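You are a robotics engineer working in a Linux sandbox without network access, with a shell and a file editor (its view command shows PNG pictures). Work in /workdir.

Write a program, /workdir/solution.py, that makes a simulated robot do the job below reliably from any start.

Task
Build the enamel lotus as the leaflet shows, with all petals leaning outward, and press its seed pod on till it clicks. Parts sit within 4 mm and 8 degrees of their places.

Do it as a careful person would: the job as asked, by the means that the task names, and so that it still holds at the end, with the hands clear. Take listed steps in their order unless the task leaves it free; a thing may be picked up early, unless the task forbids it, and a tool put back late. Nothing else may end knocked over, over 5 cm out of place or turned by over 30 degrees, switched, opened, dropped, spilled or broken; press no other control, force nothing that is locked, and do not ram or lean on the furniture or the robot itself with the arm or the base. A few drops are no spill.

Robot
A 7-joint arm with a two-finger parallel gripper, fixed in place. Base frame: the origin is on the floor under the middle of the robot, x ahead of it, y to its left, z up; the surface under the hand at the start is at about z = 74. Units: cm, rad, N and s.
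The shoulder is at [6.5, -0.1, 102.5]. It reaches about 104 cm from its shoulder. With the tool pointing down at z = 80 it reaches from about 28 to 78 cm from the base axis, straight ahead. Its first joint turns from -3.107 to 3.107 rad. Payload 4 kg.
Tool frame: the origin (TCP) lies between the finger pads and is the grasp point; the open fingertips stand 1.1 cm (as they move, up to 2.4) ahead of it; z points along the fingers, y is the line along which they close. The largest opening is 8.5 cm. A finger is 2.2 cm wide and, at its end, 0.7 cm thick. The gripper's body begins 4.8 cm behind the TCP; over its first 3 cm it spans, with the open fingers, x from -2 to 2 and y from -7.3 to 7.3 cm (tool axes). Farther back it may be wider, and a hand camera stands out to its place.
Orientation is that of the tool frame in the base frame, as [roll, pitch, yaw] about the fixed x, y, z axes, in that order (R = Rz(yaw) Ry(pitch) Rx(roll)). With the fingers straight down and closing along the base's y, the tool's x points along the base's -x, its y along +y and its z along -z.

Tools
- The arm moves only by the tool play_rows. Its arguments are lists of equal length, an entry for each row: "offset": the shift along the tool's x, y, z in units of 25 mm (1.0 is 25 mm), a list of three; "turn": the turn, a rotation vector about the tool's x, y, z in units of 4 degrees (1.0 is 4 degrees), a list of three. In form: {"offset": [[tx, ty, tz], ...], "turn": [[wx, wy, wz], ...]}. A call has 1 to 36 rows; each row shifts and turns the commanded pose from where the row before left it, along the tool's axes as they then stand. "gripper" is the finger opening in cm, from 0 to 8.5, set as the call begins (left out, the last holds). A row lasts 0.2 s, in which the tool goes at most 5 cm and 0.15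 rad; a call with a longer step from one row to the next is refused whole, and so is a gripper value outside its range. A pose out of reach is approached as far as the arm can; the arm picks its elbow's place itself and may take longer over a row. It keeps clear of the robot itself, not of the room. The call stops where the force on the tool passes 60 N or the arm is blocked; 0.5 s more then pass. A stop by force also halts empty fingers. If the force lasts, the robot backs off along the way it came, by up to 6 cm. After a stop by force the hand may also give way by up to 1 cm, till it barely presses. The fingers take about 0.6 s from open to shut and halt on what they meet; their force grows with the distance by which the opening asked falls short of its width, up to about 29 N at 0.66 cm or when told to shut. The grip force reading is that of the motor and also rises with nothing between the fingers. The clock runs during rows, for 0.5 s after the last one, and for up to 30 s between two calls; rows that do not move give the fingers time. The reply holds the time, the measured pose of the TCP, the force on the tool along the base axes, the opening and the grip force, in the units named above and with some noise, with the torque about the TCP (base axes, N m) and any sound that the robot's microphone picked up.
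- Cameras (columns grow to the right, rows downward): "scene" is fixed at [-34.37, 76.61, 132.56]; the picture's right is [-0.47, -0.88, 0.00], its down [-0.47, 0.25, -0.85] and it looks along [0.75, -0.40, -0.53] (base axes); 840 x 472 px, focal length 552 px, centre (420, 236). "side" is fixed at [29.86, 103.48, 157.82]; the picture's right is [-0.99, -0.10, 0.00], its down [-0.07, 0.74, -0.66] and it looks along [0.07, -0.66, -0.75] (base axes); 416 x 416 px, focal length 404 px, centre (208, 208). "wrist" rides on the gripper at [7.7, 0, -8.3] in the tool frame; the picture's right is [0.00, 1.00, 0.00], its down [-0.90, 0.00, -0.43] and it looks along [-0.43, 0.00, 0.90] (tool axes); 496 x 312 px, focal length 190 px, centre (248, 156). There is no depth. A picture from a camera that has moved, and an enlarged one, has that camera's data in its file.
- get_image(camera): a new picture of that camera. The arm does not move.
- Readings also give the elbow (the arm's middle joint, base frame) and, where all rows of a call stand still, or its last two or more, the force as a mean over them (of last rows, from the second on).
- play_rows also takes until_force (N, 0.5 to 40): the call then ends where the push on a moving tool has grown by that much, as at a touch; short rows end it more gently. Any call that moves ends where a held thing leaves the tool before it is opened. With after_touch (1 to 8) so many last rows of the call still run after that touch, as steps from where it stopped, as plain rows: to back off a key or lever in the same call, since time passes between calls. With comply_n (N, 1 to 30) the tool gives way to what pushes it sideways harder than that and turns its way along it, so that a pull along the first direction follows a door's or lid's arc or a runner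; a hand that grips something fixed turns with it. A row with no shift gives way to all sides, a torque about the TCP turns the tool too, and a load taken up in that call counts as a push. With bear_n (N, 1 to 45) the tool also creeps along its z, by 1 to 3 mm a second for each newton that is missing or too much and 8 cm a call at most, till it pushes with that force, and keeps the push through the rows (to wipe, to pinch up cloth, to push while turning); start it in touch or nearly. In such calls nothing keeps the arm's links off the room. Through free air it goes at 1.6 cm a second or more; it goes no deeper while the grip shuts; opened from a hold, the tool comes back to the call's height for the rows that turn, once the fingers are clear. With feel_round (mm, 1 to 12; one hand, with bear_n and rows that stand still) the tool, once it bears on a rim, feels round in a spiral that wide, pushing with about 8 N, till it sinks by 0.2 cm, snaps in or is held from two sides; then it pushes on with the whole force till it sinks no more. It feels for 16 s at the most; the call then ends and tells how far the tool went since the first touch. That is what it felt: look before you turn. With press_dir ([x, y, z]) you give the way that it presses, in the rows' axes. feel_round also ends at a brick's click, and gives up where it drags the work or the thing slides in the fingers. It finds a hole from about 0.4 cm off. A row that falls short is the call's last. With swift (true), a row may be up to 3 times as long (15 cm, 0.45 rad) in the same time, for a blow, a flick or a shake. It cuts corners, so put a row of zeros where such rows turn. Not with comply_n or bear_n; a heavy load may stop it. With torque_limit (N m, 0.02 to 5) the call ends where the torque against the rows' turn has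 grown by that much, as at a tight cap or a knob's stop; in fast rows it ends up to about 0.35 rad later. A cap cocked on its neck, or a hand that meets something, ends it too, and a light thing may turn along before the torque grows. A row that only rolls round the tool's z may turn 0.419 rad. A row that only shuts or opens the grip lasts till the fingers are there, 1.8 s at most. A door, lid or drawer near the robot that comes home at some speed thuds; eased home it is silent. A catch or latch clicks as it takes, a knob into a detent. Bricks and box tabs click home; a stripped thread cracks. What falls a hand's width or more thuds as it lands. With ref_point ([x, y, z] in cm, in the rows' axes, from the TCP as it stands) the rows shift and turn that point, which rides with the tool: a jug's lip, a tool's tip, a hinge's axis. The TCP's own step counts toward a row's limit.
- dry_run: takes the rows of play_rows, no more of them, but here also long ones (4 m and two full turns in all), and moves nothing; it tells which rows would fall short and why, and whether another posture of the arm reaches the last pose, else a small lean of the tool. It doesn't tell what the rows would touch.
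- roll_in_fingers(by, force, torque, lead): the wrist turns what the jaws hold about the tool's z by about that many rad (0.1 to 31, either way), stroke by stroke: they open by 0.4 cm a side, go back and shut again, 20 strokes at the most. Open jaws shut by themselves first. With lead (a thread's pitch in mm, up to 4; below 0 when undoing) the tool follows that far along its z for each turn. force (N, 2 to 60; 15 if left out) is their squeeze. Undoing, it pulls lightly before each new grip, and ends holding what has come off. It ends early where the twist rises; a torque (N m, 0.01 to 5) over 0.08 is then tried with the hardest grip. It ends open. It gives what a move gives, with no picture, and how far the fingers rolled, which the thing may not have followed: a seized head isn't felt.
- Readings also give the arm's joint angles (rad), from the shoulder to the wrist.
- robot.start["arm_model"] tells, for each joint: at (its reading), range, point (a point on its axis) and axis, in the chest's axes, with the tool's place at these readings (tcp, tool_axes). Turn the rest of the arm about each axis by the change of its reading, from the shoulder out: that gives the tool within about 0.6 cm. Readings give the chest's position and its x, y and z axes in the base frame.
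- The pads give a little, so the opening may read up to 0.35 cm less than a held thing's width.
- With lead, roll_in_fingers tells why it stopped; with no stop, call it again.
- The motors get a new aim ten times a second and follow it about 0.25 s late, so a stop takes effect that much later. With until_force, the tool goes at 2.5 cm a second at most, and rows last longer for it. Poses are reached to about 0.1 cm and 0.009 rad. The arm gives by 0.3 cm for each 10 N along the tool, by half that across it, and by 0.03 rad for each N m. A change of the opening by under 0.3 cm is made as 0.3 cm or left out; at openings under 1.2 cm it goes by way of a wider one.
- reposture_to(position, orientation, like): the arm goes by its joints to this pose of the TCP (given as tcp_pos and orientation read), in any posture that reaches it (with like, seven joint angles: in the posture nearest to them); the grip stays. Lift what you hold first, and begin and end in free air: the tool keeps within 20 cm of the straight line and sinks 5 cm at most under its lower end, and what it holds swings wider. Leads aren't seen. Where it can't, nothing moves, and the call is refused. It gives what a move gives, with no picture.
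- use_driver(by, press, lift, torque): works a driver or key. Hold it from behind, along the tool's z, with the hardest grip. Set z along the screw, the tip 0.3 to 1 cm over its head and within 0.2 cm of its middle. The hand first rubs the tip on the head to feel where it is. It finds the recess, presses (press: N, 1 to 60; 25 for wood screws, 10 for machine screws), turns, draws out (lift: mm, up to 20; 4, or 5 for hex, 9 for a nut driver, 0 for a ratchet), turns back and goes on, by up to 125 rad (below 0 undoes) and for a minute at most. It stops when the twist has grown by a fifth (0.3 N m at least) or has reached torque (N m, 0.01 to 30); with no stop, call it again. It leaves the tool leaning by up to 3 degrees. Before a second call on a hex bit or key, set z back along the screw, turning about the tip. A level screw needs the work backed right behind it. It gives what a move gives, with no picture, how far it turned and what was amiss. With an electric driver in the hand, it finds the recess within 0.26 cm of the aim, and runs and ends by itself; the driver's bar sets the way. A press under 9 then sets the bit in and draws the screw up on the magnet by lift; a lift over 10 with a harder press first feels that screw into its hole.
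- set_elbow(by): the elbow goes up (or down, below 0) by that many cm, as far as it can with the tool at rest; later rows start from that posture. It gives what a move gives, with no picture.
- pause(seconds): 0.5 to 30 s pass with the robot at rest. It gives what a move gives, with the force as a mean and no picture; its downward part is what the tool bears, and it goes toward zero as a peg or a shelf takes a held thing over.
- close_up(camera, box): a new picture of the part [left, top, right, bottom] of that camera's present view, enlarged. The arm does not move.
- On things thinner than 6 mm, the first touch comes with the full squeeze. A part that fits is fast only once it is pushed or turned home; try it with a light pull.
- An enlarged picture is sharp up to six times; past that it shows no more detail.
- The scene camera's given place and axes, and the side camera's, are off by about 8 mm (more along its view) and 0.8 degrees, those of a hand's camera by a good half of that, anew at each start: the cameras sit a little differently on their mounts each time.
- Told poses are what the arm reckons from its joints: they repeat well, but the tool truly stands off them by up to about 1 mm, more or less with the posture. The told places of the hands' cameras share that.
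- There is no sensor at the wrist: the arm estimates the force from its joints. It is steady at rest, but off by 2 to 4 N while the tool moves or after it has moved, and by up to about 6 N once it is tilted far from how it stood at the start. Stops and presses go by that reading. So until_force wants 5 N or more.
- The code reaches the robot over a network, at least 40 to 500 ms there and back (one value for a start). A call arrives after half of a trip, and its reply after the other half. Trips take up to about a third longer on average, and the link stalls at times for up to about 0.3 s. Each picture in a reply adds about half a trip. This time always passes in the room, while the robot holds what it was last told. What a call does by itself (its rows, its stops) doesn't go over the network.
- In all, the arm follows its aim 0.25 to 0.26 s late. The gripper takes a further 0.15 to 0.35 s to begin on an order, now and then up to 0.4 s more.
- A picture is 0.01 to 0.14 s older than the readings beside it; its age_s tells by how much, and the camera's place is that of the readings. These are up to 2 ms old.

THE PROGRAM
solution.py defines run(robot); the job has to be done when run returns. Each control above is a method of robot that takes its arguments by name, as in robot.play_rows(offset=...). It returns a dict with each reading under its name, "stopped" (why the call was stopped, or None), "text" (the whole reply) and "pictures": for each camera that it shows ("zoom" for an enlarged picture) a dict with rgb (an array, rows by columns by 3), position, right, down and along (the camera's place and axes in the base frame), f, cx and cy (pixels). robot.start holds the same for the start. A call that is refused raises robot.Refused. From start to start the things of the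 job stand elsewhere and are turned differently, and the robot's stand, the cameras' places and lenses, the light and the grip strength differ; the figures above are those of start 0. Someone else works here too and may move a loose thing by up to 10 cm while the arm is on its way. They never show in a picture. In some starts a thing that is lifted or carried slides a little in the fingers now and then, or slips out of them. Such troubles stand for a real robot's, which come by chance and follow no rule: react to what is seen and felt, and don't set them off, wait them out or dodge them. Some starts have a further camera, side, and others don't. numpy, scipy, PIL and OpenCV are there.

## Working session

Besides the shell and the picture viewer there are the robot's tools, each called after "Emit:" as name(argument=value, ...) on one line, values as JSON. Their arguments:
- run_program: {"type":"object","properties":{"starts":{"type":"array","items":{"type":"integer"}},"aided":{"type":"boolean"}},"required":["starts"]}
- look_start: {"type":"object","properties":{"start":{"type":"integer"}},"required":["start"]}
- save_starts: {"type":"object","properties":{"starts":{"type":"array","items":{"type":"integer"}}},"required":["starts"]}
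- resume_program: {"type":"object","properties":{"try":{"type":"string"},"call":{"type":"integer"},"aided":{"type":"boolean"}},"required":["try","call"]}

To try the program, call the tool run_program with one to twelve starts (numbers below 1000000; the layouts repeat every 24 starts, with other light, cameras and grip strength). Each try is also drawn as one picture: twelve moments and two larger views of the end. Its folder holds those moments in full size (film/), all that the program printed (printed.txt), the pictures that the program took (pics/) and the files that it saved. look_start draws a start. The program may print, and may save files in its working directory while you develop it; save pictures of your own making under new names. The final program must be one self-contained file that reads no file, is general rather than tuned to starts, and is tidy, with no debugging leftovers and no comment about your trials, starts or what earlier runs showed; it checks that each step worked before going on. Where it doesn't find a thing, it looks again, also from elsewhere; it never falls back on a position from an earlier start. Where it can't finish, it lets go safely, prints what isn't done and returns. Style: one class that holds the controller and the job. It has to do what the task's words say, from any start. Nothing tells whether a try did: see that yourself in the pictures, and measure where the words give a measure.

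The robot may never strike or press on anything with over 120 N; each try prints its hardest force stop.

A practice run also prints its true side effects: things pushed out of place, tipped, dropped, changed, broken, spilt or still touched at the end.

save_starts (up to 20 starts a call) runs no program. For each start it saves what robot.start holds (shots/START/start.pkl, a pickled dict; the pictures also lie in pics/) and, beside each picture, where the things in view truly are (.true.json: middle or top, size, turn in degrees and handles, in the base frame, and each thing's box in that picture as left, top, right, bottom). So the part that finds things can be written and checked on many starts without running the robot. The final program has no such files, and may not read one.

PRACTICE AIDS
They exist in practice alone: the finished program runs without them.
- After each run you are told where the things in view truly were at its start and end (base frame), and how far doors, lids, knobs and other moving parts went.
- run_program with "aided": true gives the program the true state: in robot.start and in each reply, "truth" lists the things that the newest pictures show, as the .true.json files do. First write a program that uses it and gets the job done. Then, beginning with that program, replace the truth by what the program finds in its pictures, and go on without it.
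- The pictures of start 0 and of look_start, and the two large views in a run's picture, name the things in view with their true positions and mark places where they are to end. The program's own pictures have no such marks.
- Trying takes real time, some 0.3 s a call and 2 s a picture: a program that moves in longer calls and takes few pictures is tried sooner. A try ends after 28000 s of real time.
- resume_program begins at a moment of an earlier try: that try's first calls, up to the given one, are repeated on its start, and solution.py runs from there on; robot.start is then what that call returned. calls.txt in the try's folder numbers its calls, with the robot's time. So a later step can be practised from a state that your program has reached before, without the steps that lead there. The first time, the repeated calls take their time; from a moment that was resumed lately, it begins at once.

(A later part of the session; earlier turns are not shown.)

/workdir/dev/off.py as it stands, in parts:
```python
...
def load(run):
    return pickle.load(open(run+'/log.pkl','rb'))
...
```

View /workdir/v/a.png

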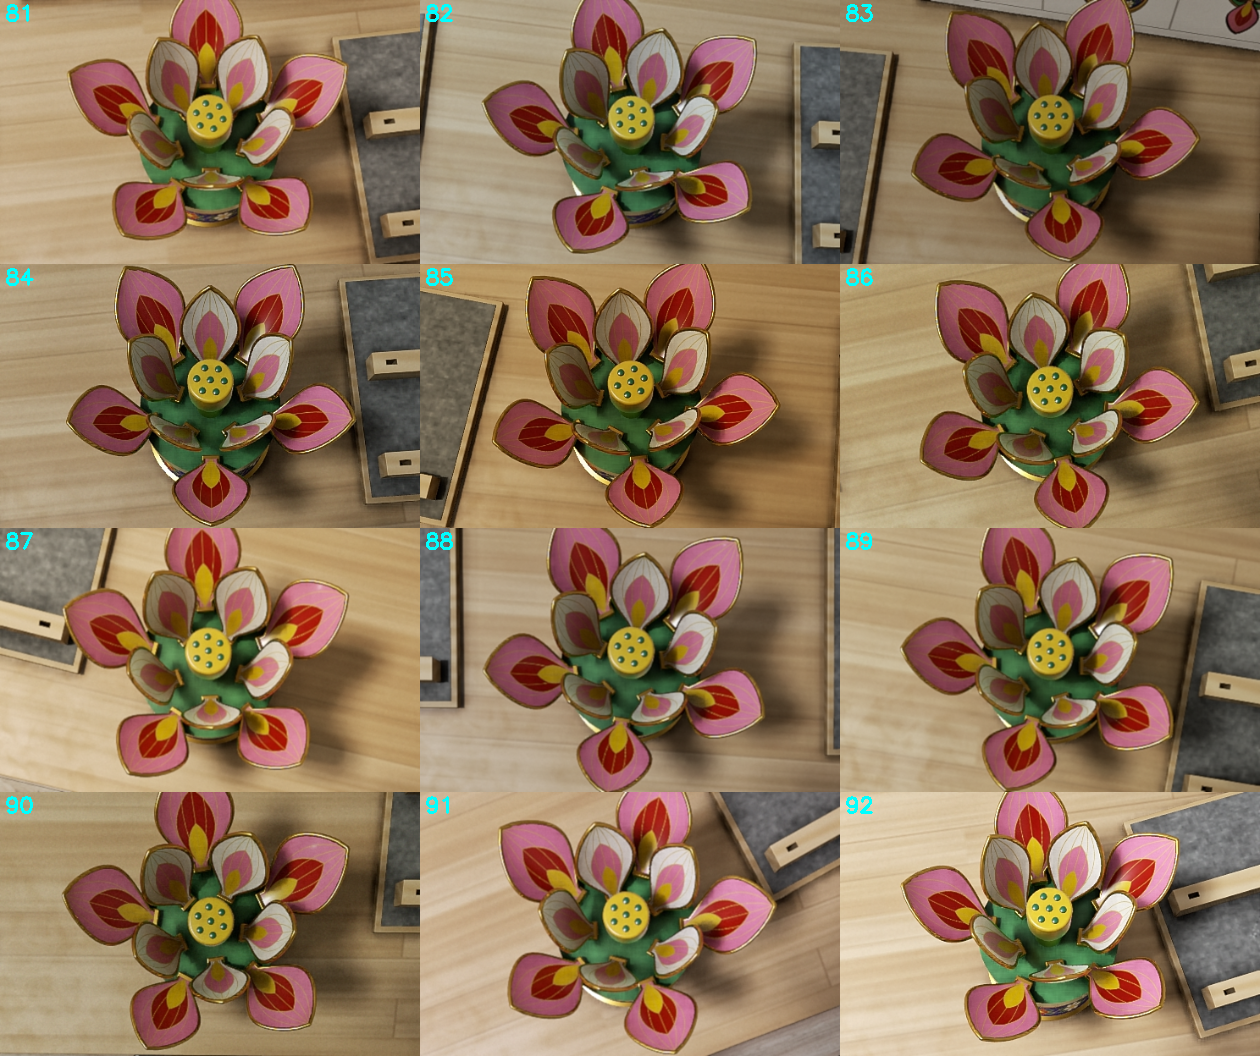

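View /workdir/runs/030_start91/film.png

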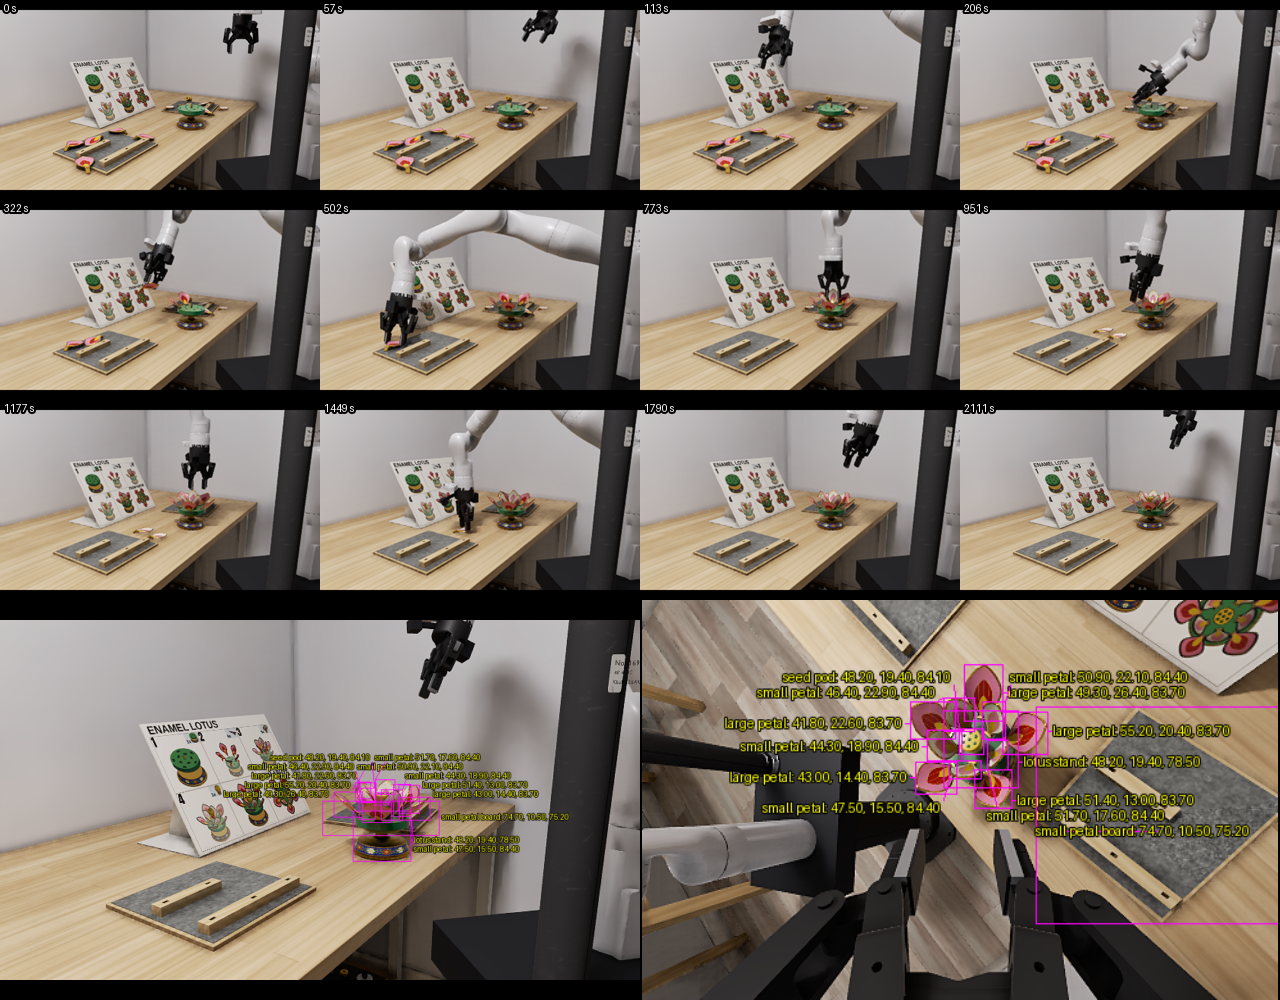

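Emit:
run_program(starts=[93,94,95,96,97,98,99,100,101,102,103,104], aided=false)

```text
start 93: the program ran to its end; ended at 1842 s after 923 calls; force stops 0; side effects: none; picture: runs/031_start93/film.png
truly, at the start (base frame, cm): lotus stand middle [41.3, 24.7, 78.5], turned -87.0 degrees; large petal middle [26.5, 53.6, 75.0], turned 146.0 degrees; large petal middle [20.7, 61.9, 76.0], turned 18.0 degrees; large petal middle [21.8, 48.5, 78.4], turned 52.0 degrees; large petal middle [28.8, 67.6, 74.7], turned 35.0 degrees; large petal middle [7.9, 61.9, 75.0], turned -80.0 degrees; small petal middle [59.6, 2.6, 75.8], turned 31.0 degrees; small petal middle [49.9, 10.4, 74.8], turned 17.0 degrees; small petal middle [69.3, -1.6, 75.0], turned -115.0 degrees; small petal middle [67.9, 27.1, 75.4], turned 46.0 degrees; small petal middle [75.9, 17.2, 75.4], turned -58.0 degrees; seed pod middle [74.1, 2.6, 76.1], turned -9.0 degrees; small petal board middle [66.0, 12.6, 75.2], turned -50.0 degrees
truly, at the end (base frame, cm): lotus stand middle [41.3, 24.7, 78.5], turned -88.0 degrees; large petal middle [34.2, 24.4, 83.7], turned -178.0 degrees; large petal middle [47.3, 20.7, 83.7], turned -34.0 degrees; large petal middle [46.9, 29.1, 83.7], turned 38.0 degrees; large petal middle [38.8, 31.4, 83.7], turned 110.0 degrees; large petal middle [39.4, 17.8, 83.7], turned -106.0 degrees; small petal middle [38.1, 26.9, 84.4], turned 146.0 degrees; small petal middle [45.2, 24.9, 84.4], turned 2.0 degrees; small petal middle [38.2, 22.3, 84.4], turned -142.0 degrees; small petal middle [42.7, 21.0, 84.4], turned -70.0 degrees; small petal middle [42.4, 28.5, 84.4], turned 74.0 degrees; seed pod middle [41.3, 24.7, 84.1], turned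 38.0 degrees; small petal board middle [66.0, 12.6, 75.2], turned -50.0 degrees
Setback: the held thing left the tool.
Setback: the part in the fingers can't be made out.
Setback: the part in the fingers can't be made out.
Setback: the part in the fingers can't be made out.
Setback: the part in the fingers can't be made out.
Setback: the held thing left the tool.
The lotus is built and its pod has clicked.

start 94: the program ran to its end; ended at 1535 s after 744 calls; force stops 0; side effects: none; picture: runs/031_start94/film.png
truly, at the start (base frame, cm): lotus stand middle [30.4, 35.4, 78.5], turned 89.0 degrees; large petal middle [6.1, 59.3, 74.7], turned -82.0 degrees; large petal middle [26.2, 56.3, 75.0], turned 118.0 degrees; large petal middle [18.0, 47.9, 74.7], turned -85.0 degrees; large petal middle [33.7, 67.9, 75.0], turned 172.0 degrees; large petal middle [28.0, 73.3, 74.9], turned 128.0 degrees; small petal middle [67.3, 22.7, 75.4], turned -154.0 degrees; small petal middle [74.3, 23.3, 74.9], turned -97.0 degrees; small petal middle [45.5, 20.3, 74.7], turned 78.0 degrees; small petal middle [61.2, 8.6, 75.3], turned -97.0 degrees; small petal middle [65.3, 13.6, 75.4], turned -131.0 degrees; seed pod middle [61.0, 34.1, 76.4], turned -147.0 degrees; small petal board middle [60.1, 22.0, 75.2], turned -59.0 degrees
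truly, at the end (base frame, cm): lotus stand middle [30.4, 35.4, 78.5], turned 89.0 degrees; large petal middle [32.5, 28.6, 83.7], turned -73.0 degrees; large petal middle [37.5, 35.3, 83.7], turned -1.0 degrees; large petal middle [32.7, 42.2, 83.7], turned 71.0 degrees; large petal middle [24.7, 39.7, 83.7], turned 143.0 degrees; large petal middle [24.6, 31.3, 83.7], turned -145.0 degrees; small petal middle [33.6, 33.1, 84.4], turned -37.0 degrees; small petal middle [26.5, 35.5, 84.4], turned 179.0 degrees; small petal middle [29.2, 31.7, 84.4], turned -109.0 degrees; small petal middle [33.6, 37.6, 84.4], turned 35.0 degrees; small petal middle [29.3, 39.2, 84.4], turned 107.0 degrees; seed pod middle [30.4, 35.4, 84.1], turned 179.0 degrees; small petal board middle [60.1, 22.0, 75.2], turned -59.0 degrees; lotus leaflet middle [64.1, 56.6, 87.3], turned -45.0 degrees
The lotus is built and its pod has clicked.

start 95: the program ran to its end; ended at 2202 s after 1113 calls; force stops 0; side effects: none; picture: runs/031_start95/film.png
truly, at the start (base frame, cm): lotus stand middle [24.5, 35.8, 78.5], turned 141.0 degrees; large petal middle [4.3, 64.5, 74.8], turned -146.0 degrees; large petal middle [23.9, 57.1, 75.2], turned 178.0 degrees; large petal middle [19.0, 46.7, 76.4], turned -135.0 degrees; large petal middle [15.1, 52.3, 76.3], turned -138.0 degrees; large petal middle [24.2, 70.6, 74.5], turned -74.0 degrees; small petal middle [57.6, 25.4, 75.3], turned -42.0 degrees; small petal middle [76.6, 14.1, 75.4], turned 70.0 degrees; small petal middle [71.9, 6.0, 75.2], turned 126.0 degrees; small petal middle [59.5, 32.5, 74.6], turned 12.0 degrees; small petal middle [41.4, 11.2, 74.5], turned -171.0 degrees; seed pod middle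 [70.2, 17.3, 76.4], turned -70.0 degrees; small petal board middle [62.5, 14.9, 75.2], turned -40.0 degrees
truly, at the end (base frame, cm): lotus stand middle [24.5, 35.8, 78.5], turned 141.0 degrees; large petal middle [31.2, 33.3, 83.7], turned -21.0 degrees; large petal middle [20.7, 41.8, 83.7], turned 123.0 degrees; large petal middle [17.7, 34.0, 83.7], turned -165.0 degrees; large petal middle [29.0, 41.4, 83.7], turned 51.0 degrees; large petal middle [24.2, 28.7, 83.7], turned -93.0 degrees; small petal middle [28.3, 36.8, 84.4], turned 15.0 degrees; small petal middle [22.1, 32.8, 84.4], turned -129.0 degrees; small petal middle [20.9, 37.2, 84.4], turned 159.0 degrees; small petal middle [24.8, 39.7, 84.4], turned 87.0 degrees; small petal middle [26.7, 32.5, 84.4], turned -57.0 degrees; seed pod middle [24.5, 35.8, 84.1], turned 51.0 degrees
The lotus is built and its pod has clicked.

start 96: the program ran to its end; ended at 2322 s after 1170 calls; force stops 1, the hardest at 63 N; side effects: none; picture: runs/031_start96/film.png
truly, at the start (base frame, cm): lotus stand middle [38.8, 32.6, 78.5], turned 101.0 degrees; large petal middle [11.4, 58.5, 74.8], turned -51.0 degrees; large petal middle [33.6, 54.7, 75.2], turned 83.0 degrees; large petal middle [24.3, 48.7, 76.0], turned 20.0 degrees; large petal middle [21.9, 68.0, 75.0], turned -135.0 degrees; large petal middle [27.6, 73.0, 74.5], turned -126.0 degrees; small petal middle [60.0, 13.7, 79.1], turned 46.0 degrees; small petal middle [55.2, 11.5, 75.8], turned 15.0 degrees; small petal middle [64.3, 1.0, 74.7], turned 89.0 degrees; small petal middle [59.5, 7.9, 75.6], turned 11.0 degrees; small petal middle [87.0, 9.1, 74.5], turned -133.0 degrees; seed pod middle [73.4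, 21.4, 76.4], turned -140.0 degrees; large petal board middle [26.6, 56.8, 75.2], turned -60.0 degrees
truly, at the end (base frame, cm): lotus stand middle [38.8, 32.6, 78.5], turned 101.0 degrees; large petal middle [42.4, 26.4, 83.7], turned -61.0 degrees; large petal middle [39.7, 39.7, 83.7], turned 83.0 degrees; large petal middle [45.8, 34.1, 83.7], turned 11.0 degrees; large petal middle [34.0, 27.3, 83.7], turned -133.0 degrees; large petal middle [32.3, 35.5, 83.7], turned 155.0 degrees; small petal middle [42.4, 30.9, 84.4], turned -25.0 degrees; small petal middle [41.5, 35.5, 84.4], turned 47.0 degrees; small petal middle [38.4, 28.7, 84.4], turned -97.0 degrees; small petal middle [35.0, 31.8, 84.4], turned -169.0 degrees; small petal middle [36.9, 36.0, 84.4], turned 119.0 degrees; seed pod middle [38.8, 32.6, 84.1], turned 71.0 degrees; small petal board middle [71.3, 13.1, 75.2], turned -44.0 degrees; lotus leaflet middle [75.5, 48.3, 87.3], turned -54.0 degrees
Setback: the held thing left the tool.
Setback: the held thing left the tool.
Setback: the held thing left the tool.
Setback: stopped in row 4: the held thing left the tool.
Setback: stopped in row 7: the force on the tool passed its limit at 63 N (the readings are from after the stop).
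The lotus is built and its pod has clicked.

start 97: the program ran to its end; ended at 1541 s after 842 calls; force stops 0; side effects: none; picture: runs/031_start97/film.png
truly, at the start (base frame, cm): lotus stand middle [50.4, 27.8, 78.5], turned 94.0 degrees; large petal middle [12.7, 57.5, 74.3], turned -148.0 degrees; large petal middle [25.7, 48.9, 76.1], turned 108.0 degrees; large petal middle [42.3, 60.0, 74.8], turned 101.0 degrees; large petal middle [20.9, 67.2, 74.7], turned 106.0 degrees; large petal middle [35.2, 48.5, 75.0], turned 144.0 degrees; small petal middle [57.0, 14.4, 75.3], turned -85.0 degrees; small petal middle [70.7, 27.6, 75.3], turned 123.0 degrees; small petal middle [64.4, 4.8, 75.8], turned 74.0 degrees; small petal middle [73.7, 9.7, 76.0], turned -72.0 degrees; small petal middle [79.0, 19.1, 75.3], turned -138.0 degrees; seed pod middle [84.3, 11.3, 76.4], turned -60.0 degrees
truly, at the end (base frame, cm): lotus stand middle [50.4, 27.9, 78.5], turned 94.0 degrees; large petal middle [44.9, 23.3, 83.7], turned -140.0 degrees; large petal middle [44.4, 31.7, 83.7], turned 148.0 degrees; large petal middle [57.5, 28.3, 83.7], turned 4.0 degrees; large petal middle [53.0, 21.2, 83.7], turned -68.0 degrees; large petal middle [52.2, 34.8, 83.7], turned 76.0 degrees; small petal middle [53.7, 25.8, 84.4], turned -32.0 degrees; small petal middle [49.0, 31.5, 84.4], turned 112.0 degrees; small petal middle [53.4, 30.4, 84.4], turned 40.0 degrees; small petal middle [49.4, 24.1, 84.4], turned -104.0 degrees; small petal middle [46.5, 27.6, 84.4], turned -176.0 degrees; seed pod middle [50.4, 27.9, 84.1], turned 19.0 degrees; small petal board middle [71.7, 13.9, 75.2], turned -52.0 degrees
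The lotus is built and its pod has clicked.

start 98: the program ran to its end; ended at 1758 s after 912 calls; force stops 0; side effects: none; picture: runs/031_start98/film.png
truly, at the start (base frame, cm): lotus stand middle [35.3, 37.4, 78.5], turned 26.0 degrees; large petal middle [7.7, 61.5, 75.0], turned -117.0 degrees; large petal middle [19.5, 45.2, 74.6], turned 139.0 degrees; large petal middle [27.0, 62.2, 76.4], turned -150.0 degrees; large petal middle [20.5, 72.9, 75.0], turned 7.0 degrees; large petal middle [32.1, 56.1, 75.2], turned 72.0 degrees; small petal middle [57.9, 12.5, 76.4], turned 87.0 degrees; small petal middle [59.2, 4.2, 74.5], turned -54.0 degrees; small petal middle [70.8, 5.7, 76.1], turned 21.0 degrees; small petal middle [71.0, 28.0, 75.4], turned 8.0 degrees; small petal middle [74.9, 20.6, 75.4], turned 108.0 degrees; seed pod middle [85.9, 17.4, 75.8], turned 116.0 degrees; small petal board middle [70.2, 14.5, 75.2], turned -46.0 degrees
truly, at the end (base frame, cm): lotus stand middle [35.3, 37.4, 78.5], turned 26.0 degrees; large petal middle [36.5, 44.4, 83.7], turned 80.0 degrees; large petal middle [30.2, 32.4, 83.7], turned -136.0 degrees; large petal middle [29.0, 40.7, 83.7], turned 152.0 degrees; large petal middle [38.5, 31.0, 83.7], turned -64.0 degrees; large petal middle [42.4, 38.4, 83.7], turned 8.0 degrees; small petal middle [31.4, 36.8, 84.4], turned -172.0 degrees; small petal middle [34.6, 33.5, 84.4], turned -100.0 degrees; small petal middle [33.6, 40.9, 84.4], turned 116.0 degrees; small petal middle [38.1, 40.1, 84.4], turned 44.0 degrees; small petal middle [38.8, 35.5, 84.4], turned -28.0 degrees; seed pod middle [35.3, 37.4, 84.1], turned 23.0 degrees; small petal board middle [70.2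, 14.5, 75.2], turned -46.0 degrees
The lotus is built and its pod has clicked.

start 99: the program ran to its end; ended at 1915 s after 963 calls; force stops 0; side effects: none; picture: runs/031_start99/film.png
truly, at the start (base frame, cm): lotus stand middle [42.1, 26.5, 78.5], turned 57.0 degrees; large petal middle [34.5, 54.8, 75.0], turned -122.0 degrees; large petal middle [21.8, 65.5, 75.2], turned -30.0 degrees; large petal middle [24.9, 43.5, 75.2], turned -165.0 degrees; large petal middle [8.3, 54.9, 75.2], turned -55.0 degrees; large petal middle [29.5, 60.5, 74.7], turned 54.0 degrees; small petal middle [64.6, 28.7, 75.2], turned -34.0 degrees; small petal middle [62.4, 22.0, 76.2], turned 164.0 degrees; small petal middle [49.2, 10.0, 74.6], turned -28.0 degrees; small petal middle [77.9, 16.5, 74.5], turned -37.0 degrees; small petal middle [66.4, 17.7, 76.1], turned 27.0 degrees; seed pod middle [68.7, 3.6, 76.4], turned -18.0 degrees; small petal board middle [63.8, 12.9, 75.2], turned -57.0 degrees
truly, at the end (base frame, cm): lotus stand middle [42.1, 26.5, 78.5], turned 57.0 degrees; large petal middle [47.6, 31.1, 83.7], turned 39.0 degrees; large petal middle [39.5, 33.2, 83.7], turned 111.0 degrees; large petal middle [35.0, 26.1, 83.7], turned -177.0 degrees; large petal middle [40.3, 19.6, 83.7], turned -105.0 degrees; large petal middle [48.1, 22.7, 83.7], turned -33.0 degrees; small petal middle [43.1, 30.3, 84.4], turned 75.0 degrees; small petal middle [43.5, 22.9, 84.4], turned -69.0 degrees; small petal middle [38.8, 28.6, 84.4], turned 147.0 degrees; small petal middle [46.0, 26.8, 84.4], turned 3.0 degrees; small petal middle [39.1, 24.1, 84.4], turned -141.0 degrees; seed pod middle [42.1, 26.5, 84.1], turned 40.0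 degrees; small petal board middle [63.8, 12.9, 75.2], turned -57.0 degrees
Setback: the part in the fingers can't be made out.
Setback: the part in the fingers can't be made out.
Setback: the part in the fingers can't be made out.
Setback: the part in the fingers can't be made out.
The lotus is built and its pod has clicked.

start 100: the program ran to its end; ended at 2034 s after 998 calls; force stops 0; side effects: none; picture: runs/031_start100/film.png
truly, at the start (base frame, cm): lotus stand middle [52.9, 6.4, 78.5], turned 67.0 degrees; large petal middle [44.3, 50.2, 74.7], turned 62.0 degrees; large petal middle [58.7, 28.0, 75.2], turned 4.0 degrees; large petal middle [63.7, 45.5, 75.0], turned -164.0 degrees; large petal middle [66.1, 27.7, 74.7], turned 19.0 degrees; large petal middle [63.9, 35.9, 75.2], turned -61.0 degrees; small petal middle [63.1, -23.0, 75.4], turned 7.0 degrees; small petal middle [61.9, -37.8, 75.3], turned 118.0 degrees; small petal middle [50.4, -39.1, 75.3], turned -54.0 degrees; small petal middle [67.5, -29.7, 74.9], turned -87.0 degrees; small petal middle [43.0, -17.1, 75.3], turned -110.0 degrees; seed pod middle [63.9, -6.8, 75.5], turned -98.0 degrees; small petal board middle [54.5, -27.0, 75.2], turned -90.0 degrees
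truly, at the end (base frame, cm): lotus stand middle [52.8, 6.4, 78.5], turned 67.0 degrees; large petal middle [59.4, 3.6, 83.7], turned -23.0 degrees; large petal middle [45.9, 4.8, 83.7], turned -167.0 degrees; large petal middle [57.5, 11.8, 83.7], turned 49.0 degrees; large petal middle [52.2, -0.7, 83.7], turned -95.0 degrees; large petal middle [49.2, 12.5, 83.7], turned 121.0 degrees; small petal middle [53.2, 10.3, 84.4], turned 85.0 degrees; small petal middle [50.3, 3.4, 84.4], turned -131.0 degrees; small petal middle [56.7, 7.3, 84.4], turned 13.0 degrees; small petal middle [54.9, 3.0, 84.4], turned -59.0 degrees; small petal middle [49.2, 7.9, 84.4], turned 157.0 degrees; seed pod middle [52.8, 6.4, 84.1], turned 169.0 degrees; small petal board middle [54.5, -27.0, 75.2], turned -90.0 degrees; lotus leaflet middle [87.5, -0.3, 87.3], turned -104.0 degrees
Setback: the held thing left the tool.
Setback: the held thing left the tool.
The lotus is built and its pod has clicked.

start 101: the program ran to its end; ended at 1715 s after 940 calls; force stops 0; side effects: none; picture: runs/031_start101/film.png
truly, at the start (base frame, cm): lotus stand middle [34.0, 25.0, 78.5], turned -1.0 degrees; large petal middle [6.3, 52.1, 74.4], turned -70.0 degrees; large petal middle [31.2, 48.6, 75.0], turned 140.0 degrees; large petal middle [19.1, 42.8, 75.6], turned -90.0 degrees; large petal middle [21.0, 67.4, 75.2], turned -133.0 degrees; large petal middle [32.9, 63.3, 74.7], turned -2.0 degrees; small petal middle [63.4, 23.4, 75.3], turned -144.0 degrees; small petal middle [52.1, 6.9, 76.0], turned 94.0 degrees; small petal middle [71.0, -7.0, 74.5], turned 60.0 degrees; small petal middle [75.5, 13.5, 75.3], turned -105.0 degrees; small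 petal middle [54.8, 2.0, 75.0], turned -10.0 degrees; seed pod middle [73.1, 2.6, 76.4], turned 95.0 degrees; large petal board middle [22.9, 54.6, 75.2], turned -44.0 degrees
truly, at the end (base frame, cm): lotus stand middle [34.0, 25.0, 78.5], turned -1.0 degrees; large petal middle [33.9, 17.8, 83.7], turned -91.0 degrees; large petal middle [40.8, 22.6, 83.7], turned -19.0 degrees; large petal middle [27.2, 22.9, 83.7], turned -163.0 degrees; large petal middle [30.0, 30.8, 83.7], turned 125.0 degrees; large petal middle [38.3, 30.7, 83.7], turned 53.0 degrees; small petal middle [34.1, 28.9, 84.4], turned 89.0 degrees; small petal middle [37.8, 26.1, 84.4], turned 17.0 degrees; small petal middle [36.3, 21.8, 84.4], turned -55.0 degrees; small petal middle [31.6, 21.9, 84.4], turned -127.0 degrees; small petal middle [30.3, 26.2, 84.4], turned 161.0 degrees; seed pod middle [34.0, 25.0, 84.1], turned 173.0 degrees; small petal board middle [66.1, 9.1, 75.2], turned -42.0 degrees
Setback: the part has left the fingers.
Setback: the held thing left the tool.
The lotus is built and its pod has clicked.

start 102: the program ran to its end; ended at 1724 s after 915 calls; force stops 0; side effects: none; picture: runs/031_start102/film.png
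truly, at the start (base frame, cm): lotus stand middle [29.0, 44.4, 78.5], turned 4.0 degrees; large petal middle [3.1, 60.6, 76.0], turned 82.0 degrees; large petal middle [6.3, 81.1, 74.7], turned 29.0 degrees; large petal middle [10.9, 69.0, 75.3], turned 162.0 degrees; large petal middle [23.8, 69.3, 74.7], turned 12.0 degrees; large petal middle [14.1, 75.1, 75.0], turned -178.0 degrees; small petal middle [55.8, 23.5, 75.4], turned -120.0 degrees; small petal middle [47.2, 11.5, 74.6], turned -7.0 degrees; small petal middle [58.5, 32.2, 75.4], turned 32.0 degrees; small petal middle [66.8, 25.6, 74.6], turned -163.0 degrees; small petal middle [51.4, 40.2, 75.4], turned 163.0 degrees; seed pod middle [52.9, 33.9, 76.4], turned -80.0 degrees; small petal board middle [50.1, 26.7, 75.2], turned -40.0 degrees
truly, at the end (base frame, cm): lotus stand middle [29.0, 44.5, 78.5], turned 4.0 degrees; large petal middle [24.4, 50.0, 83.7], turned 130.0 degrees; large petal middle [22.3, 41.9, 83.7], turned -158.0 degrees; large petal middle [32.8, 50.5, 83.7], turned 58.0 degrees; large petal middle [35.9, 42.7, 83.7], turned -14.0 degrees; large petal middle [29.4, 37.3, 83.7], turned -86.0 degrees; small petal middle [28.7, 48.4, 84.4], turned 94.0 degrees; small petal middle [32.6, 45.9, 84.4], turned 22.0 degrees; small petal middle [25.2, 45.5, 84.4], turned 166.0 degrees; small petal middle [26.8, 41.2, 84.4], turned -122.0 degrees; small petal middle [31.4, 41.4, 84.4], turned -50.0 degrees; seed pod middle [29.0, 44.5, 84.1], turned -62.0 degrees; small petal board middle [50.1, 26.7, 75.2], turned -40.0 degrees; lotus leaflet middle [51.2, 65.6, 87.3], turned -44.0 degrees
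Setback: stopped in row 2: the held thing left the tool.
The lotus is built and its pod has clicked.

start 103: the program ran to its end; ended at 2209 s after 1129 calls; force stops 0; side effects: none; picture: runs/031_start103/film.png
truly, at the start (base frame, cm): lotus stand middle [35.6, 36.3, 78.5], turned -104.0 degrees; large petal middle [26.2, 70.9, 74.7], turned 14.0 degrees; large petal middle [33.6, 58.3, 75.0], turned 102.0 degrees; large petal middle [20.2, 55.3, 75.2], turned -10.0 degrees; large petal middle [8.7, 63.8, 74.8], turned -170.0 degrees; large petal middle [4.6, 54.2, 74.4], turned -46.0 degrees; small petal middle [61.9, -6.3, 74.5], turned -158.0 degrees; small petal middle [60.2, 0.8, 75.4], turned 153.0 degrees; small petal middle [70.6, 23.0, 75.3], turned 164.0 degrees; small petal middle [61.3, 26.8, 75.0], turned -105.0 degrees; small petal middle [70.0, 4.2, 75.3], turned 139.0 degrees; seed pod middle [76.3, 12.3, 76.4], turned 149.0 degrees; small petal board middle [64.7, 12.4, 75.2], turned -45.0 degrees
truly, at the end (base frame, cm): lotus stand middle [35.6, 36.3, 78.5], turned -104.0 degrees; large petal middle [28.7, 38.0, 83.7], turned 166.0 degrees; large petal middle [31.9, 30.2, 83.7], turned -122.0 degrees; large petal middle [40.3, 30.9, 83.7], turned -50.0 degrees; large petal middle [42.2, 39.0, 83.7], turned 22.0 degrees; large petal middle [35.1, 43.4, 83.7], turned 94.0 degrees; small petal middle [33.1, 39.3, 84.4], turned 130.0 degrees; small petal middle [39.4, 35.3, 84.4], turned -14.0 degrees; small petal middle [37.7, 39.6, 84.4], turned 58.0 degrees; small petal middle [32.0, 34.8, 84.4], turned -158.0 degrees; small petal middle [35.9, 32.4, 84.4], turned -86.0 degrees; seed pod middle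 [35.6, 36.3, 84.1], turned 97.0 degrees; lotus leaflet middle [68.8, 50.6, 87.3], turned -52.0 degrees; small petal board middle [64.7, 12.4, 75.2], turned -45.0 degrees
Setback: the held thing left the tool.
Setback: the held thing left the tool.
Setback: the held thing left the tool.
Setback: stopped in row 2: the held thing left the tool.
The lotus is built and its pod has clicked.

start 104: the program ran to its end; ended at 1895 s after 905 calls; force stops 0; side effects: none; picture: runs/031_start104/film.png
truly, at the start (base frame, cm): lotus stand middle [47.2, 14.1, 78.5], turned 94.0 degrees; large petal middle [71.1, 47.5, 75.2], turned 91.0 degrees; large petal middle [61.2, 33.8, 75.0], turned 85.0 degrees; large petal middle [59.6, 52.7, 76.5], turned -32.0 degrees; large petal middle [45.8, 44.2, 74.7], turned -159.0 degrees; large petal middle [46.3, 33.3, 74.4], turned 98.0 degrees; small petal middle [68.4, -33.8, 74.6], turned 44.0 degrees; small petal middle [68.4, -21.4, 75.4], turned -94.0 degrees; small petal middle [72.0, -16.8, 74.6], turned 117.0 degrees; small petal middle [63.7, -12.8, 76.1], turned 14.0 degrees; small petal middle [46.4, -31.4, 75.1], turned 114.0 degrees; seed pod middle [52.1, -22.4, 76.4], turned 115.0 degrees
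truly, at the end (base frame, cm): lotus stand middle [47.2, 14.1, 78.5], turned 94.0 degrees; large petal middle [54.3, 14.5, 83.7], turned 4.0 degrees; large petal middle [49.8, 7.5, 83.7], turned -68.0 degrees; large petal middle [41.2, 17.9, 83.7], turned 148.0 degrees; large petal middle [49.0, 21.0, 83.7], turned 76.0 degrees; large petal middle [41.7, 9.5, 83.7], turned -140.0 degrees; small petal middle [43.3, 13.8, 84.4], turned -176.0 degrees; small petal middle [45.8, 17.8, 84.4], turned 112.0 degrees; small petal middle [46.3, 10.3, 84.4], turned -104.0 degrees; small petal middle [50.5, 12.0, 84.4], turned -32.0 degrees; small petal middle [50.2, 16.6, 84.4], turned 40.0 degrees; seed pod middle [47.2, 14.1, 84.1], turned 64.0 degrees; small petal board middle [58.2, -19.0, 75.2], turned -96.0 degrees; lotus leaflet middle [86.3, 11.7, 87.3], turned -85.0 degrees
Setback: the fingers did not close on the large petal.
The lotus is built and its pod has clicked.
```

```bash
cd /workdir; cat runs/031_start96/printed.txt; grep -n -i "stop\|force" runs/031_start96/calls.txt | head; sed -n 1,5p runs/031_start96/calls.txt; ls runs/031_start96/pics | wc -l; ls runs/031_start96/pics | head -8; cat runs/031_start96/pics/$(ls runs/031_start96/pics | grep json | sed -n 40p)
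```

```text
Setback: the held thing left the tool.
Setback: the held thing left the tool.
Setback: the held thing left the tool.
Setback: stopped in row 4: the held thing left the tool.
Setback: stopped in row 7: the force on the tool passed its limit at 63 N (the readings are from after the stop).
The lotus is built and its pod has clicked.
1 5.7 s reposture_to
2 6.9 s pause
3 7.0 s get_image
4 7.2 s close_up
5 11.4 s reposture_to
486
000_scene.json
000_scene.png
000_side.json
000_side.png
000_wrist.json
000_wrist.png
004_wrist.json
004_wrist.png
{"position": [10.21, 57.12, 92.91], "right": [0.5019, -0.8649, 0.005], "down": [-0.6299, -0.3695, -0.6832], "along": [0.5927, 0.3397, -0.7303], "f": 379.0, "cx": 252.0, "cy": 58.0, "age_s": 0.03}
```

```bash
cd /workdir && cat > dev/tl.py <<'E'
# timeline of a final-build run: tl.py run from to
import sys,json,glob,numpy as np
run='runs/'+sys.argv[1]; a,b=int(sys.argv[2]),int(sys.argv[3])
C=[l.split() for l in open(run+'/calls.txt')]
P=sorted(glob.glob(run+'/pics/*.json'),key=lambda p:int(p.split('/')[-1].split('_')[0]))[3:]
k=0; o=''
for c in C:
    n=int(c[0]); name=c[3]
    o+={'play_rows':'m','pause':'.','reposture_to':'R'}.get(name,'')
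    if name in('close_up','get_image'):
        f=[p for p in P if int(p.split('/')[-1].split('_')[0]) in (n,n+1)]
        if f and a<=float(c[1])<=b:
            j=json.load(open(f[0])); print(n,c[1],o,f[0].split('/')[-1][:-5],np.round(j['position'],0),np.round(j['along'],1),round(j['f']))
        o=''
E
ls runs/031_start96/pics | sort -n | grep png | sed -n 4,12p | tr '\n' ' '; sed -n 1,24p runs/031_start96/calls.txt | tr '\n' ';'; python - <<'E'
C=[l.split() for l in open('/workdir/runs/031_start96/calls.txt')]
o=''
for c in C:
    o+={'play_rows':'m','pause':'','reposture_to':'R','close_up':'*','get_image':'*'}.get(c[3],'?')
    if int(c[0])%100==0: o+='\n[%s %s]'%(c[0],c[1])
print(o)
E
```

```text
004_wrist.png 005_zoom.png 009_zoom.png 013_zoom.png 016_zoom.png 020_zoom.png 024_zoom.png 028_zoom.png 032_zoom.png 1 5.7 s reposture_to;2 6.9 s pause;3 7.0 s get_image;4 7.2 s close_up;5 11.4 s reposture_to;6 12.6 s pause;7 12.7 s close_up;8 16.2 s reposture_to;9 17.4 s pause;10 17.4 s close_up;11 20.2 s reposture_to;12 21.4 s pause;13 21.5 s close_up;14 24.5 s reposture_to;15 25.6 s pause;16 25.7 s close_up;17 33.7 s reposture_to;18 34.9 s pause;19 35.0 s close_up;20 42.9 s reposture_to;21 44.1 s pause;22 44.2 s close_up;23 47.3 s reposture_to;24 48.5 s pause;R**R*R*R*R*R*R*R*R*R*R*R*R*R*R*R*R*R*R*mRRRm*mmmmm*RRRR**Rm*m*mm*m*mmm*mm
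[100 203.4]RRm*mmmmmRRRRmmmmmmmR*mRR*mR*mRm*mmmmm*RRR**Rm*m*mm*m*mmm*mmRRm*mmmmmRRRRmmmmmmmR
[200 410.9]R*mRR*mR*mRm*mmmmm*RRR**Rm*m*mm*mm*m*mm*m*mmm*mmRRm*mmmmmRRRmmmmmmmRR*mRR*mR*mR
[300 605.7]m*mmmmm*RRR**Rm*m*mm*m*mmm*mmRRm*mmmmmRRRRmmmmmmmRR*mRR*mR*mRm*mmmmm*RR**Rm*m*mm
[400 796.0]*m*mmm*mR*R*R*mRm*mmmmm*RmmR*R*R*R*R*R*mRm*mmmmm*RR**Rm*m*mm*m*mmm*mmRRm*mmmm
[500 1011.8]m*RRR**Rm*m*mm*m*mmm*mmRRm*mmmmmRmmR*R*R*mRm*mmmmm*RRRR**Rm*m*mm*m*mmmmmRRm*mmmm
[600 1189.8]m*RmmR*R*R*mRm*mmmmmRRRRRmmmmmmmRR*mRR*mR*mRm*mmmmm*RRRR**Rm*m*mm*m*mmmmmRRm*mmmm
[700 1389.2]m*RRR**Rm*m*mm*m*mmm*mmRm*mmmmmR*R*R*mRm*mmmmm*RRRR**Rm*m*mm*m*mmmmmRRm*mmmmm*R
[800 1559.5]RRR**Rm*m*mm*m*mmm*mmRm*mmmmmR*RR*mR*mmRm*mmmmmR*RR*mR*mmRRm*mmmmmR*RR*mRR*mmRm
[900 1769.2]*mmmmm*RmmmmmmRR*mRR*mR*mRm*mmmmmmmR*R*R*R*R*R*mRm*mmmmm*RRRRRR**Rm*m*mm*m*mmmmmR
[1000 1975.6]Rm*mmmmm*RRR**Rm*m*mm*m*mmm*R*R*R*mRm*mmmmm*RRR*m*mmm*RRR*m*mmmmmmRR*mRR*mR*mRm
[1100 2175.2]*mmmmm*RRR*m*mmmmmmmRRm*mmmmm*RRR**Rm*m*mmmmmm*mR*R*R*m
```

```bash
cd /workdir && python dev/tl.py 031_start96 2060 2230
```

```text
1070 2108.6 mmm. 1070_zoom [11. 58. 96.] [ 0.3  0.2 -0.9] 379
1093 2153.7 mRR. 1094_zoom [36. 34. 95.] [ 0.4 -0.2 -0.9] 356
1097 2160.4 mR. 1097_zoom [36. 34. 95.] [ 0.4 -0.2 -0.9] 353
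1102 2176.5 mRm. 1102_zoom [ 36.  34. 101.] [ 0.4 -0.2 -0.9] 405
```

```bash
cd /workdir && cmp solution.py bak/030/solution.py && wc -l solution.py dev/p?.py dev/c?.py && ls runs | tail -30
```

```text
  2192 solution.py
   192 dev/p1.py
   158 dev/p2.py
   365 dev/p3.py
   125 dev/p4.py
   194 dev/p5.py
    89 dev/p6.py
   304 dev/c1.py
   274 dev/c2.py
   491 dev/c3.py
  4384 total
029_start75
029_start76
029_start77
029_start78
029_start79
029_start80
030_start81
030_start82
030_start83
030_start84
030_start85
030_start86
030_start87
030_start88
030_start89
030_start90
030_start91
030_start92
031_start100
031_start101
031_start102
031_start103
031_start104
031_start93
031_start94
031_start95
031_start96
031_start97
031_start98
031_start99
```

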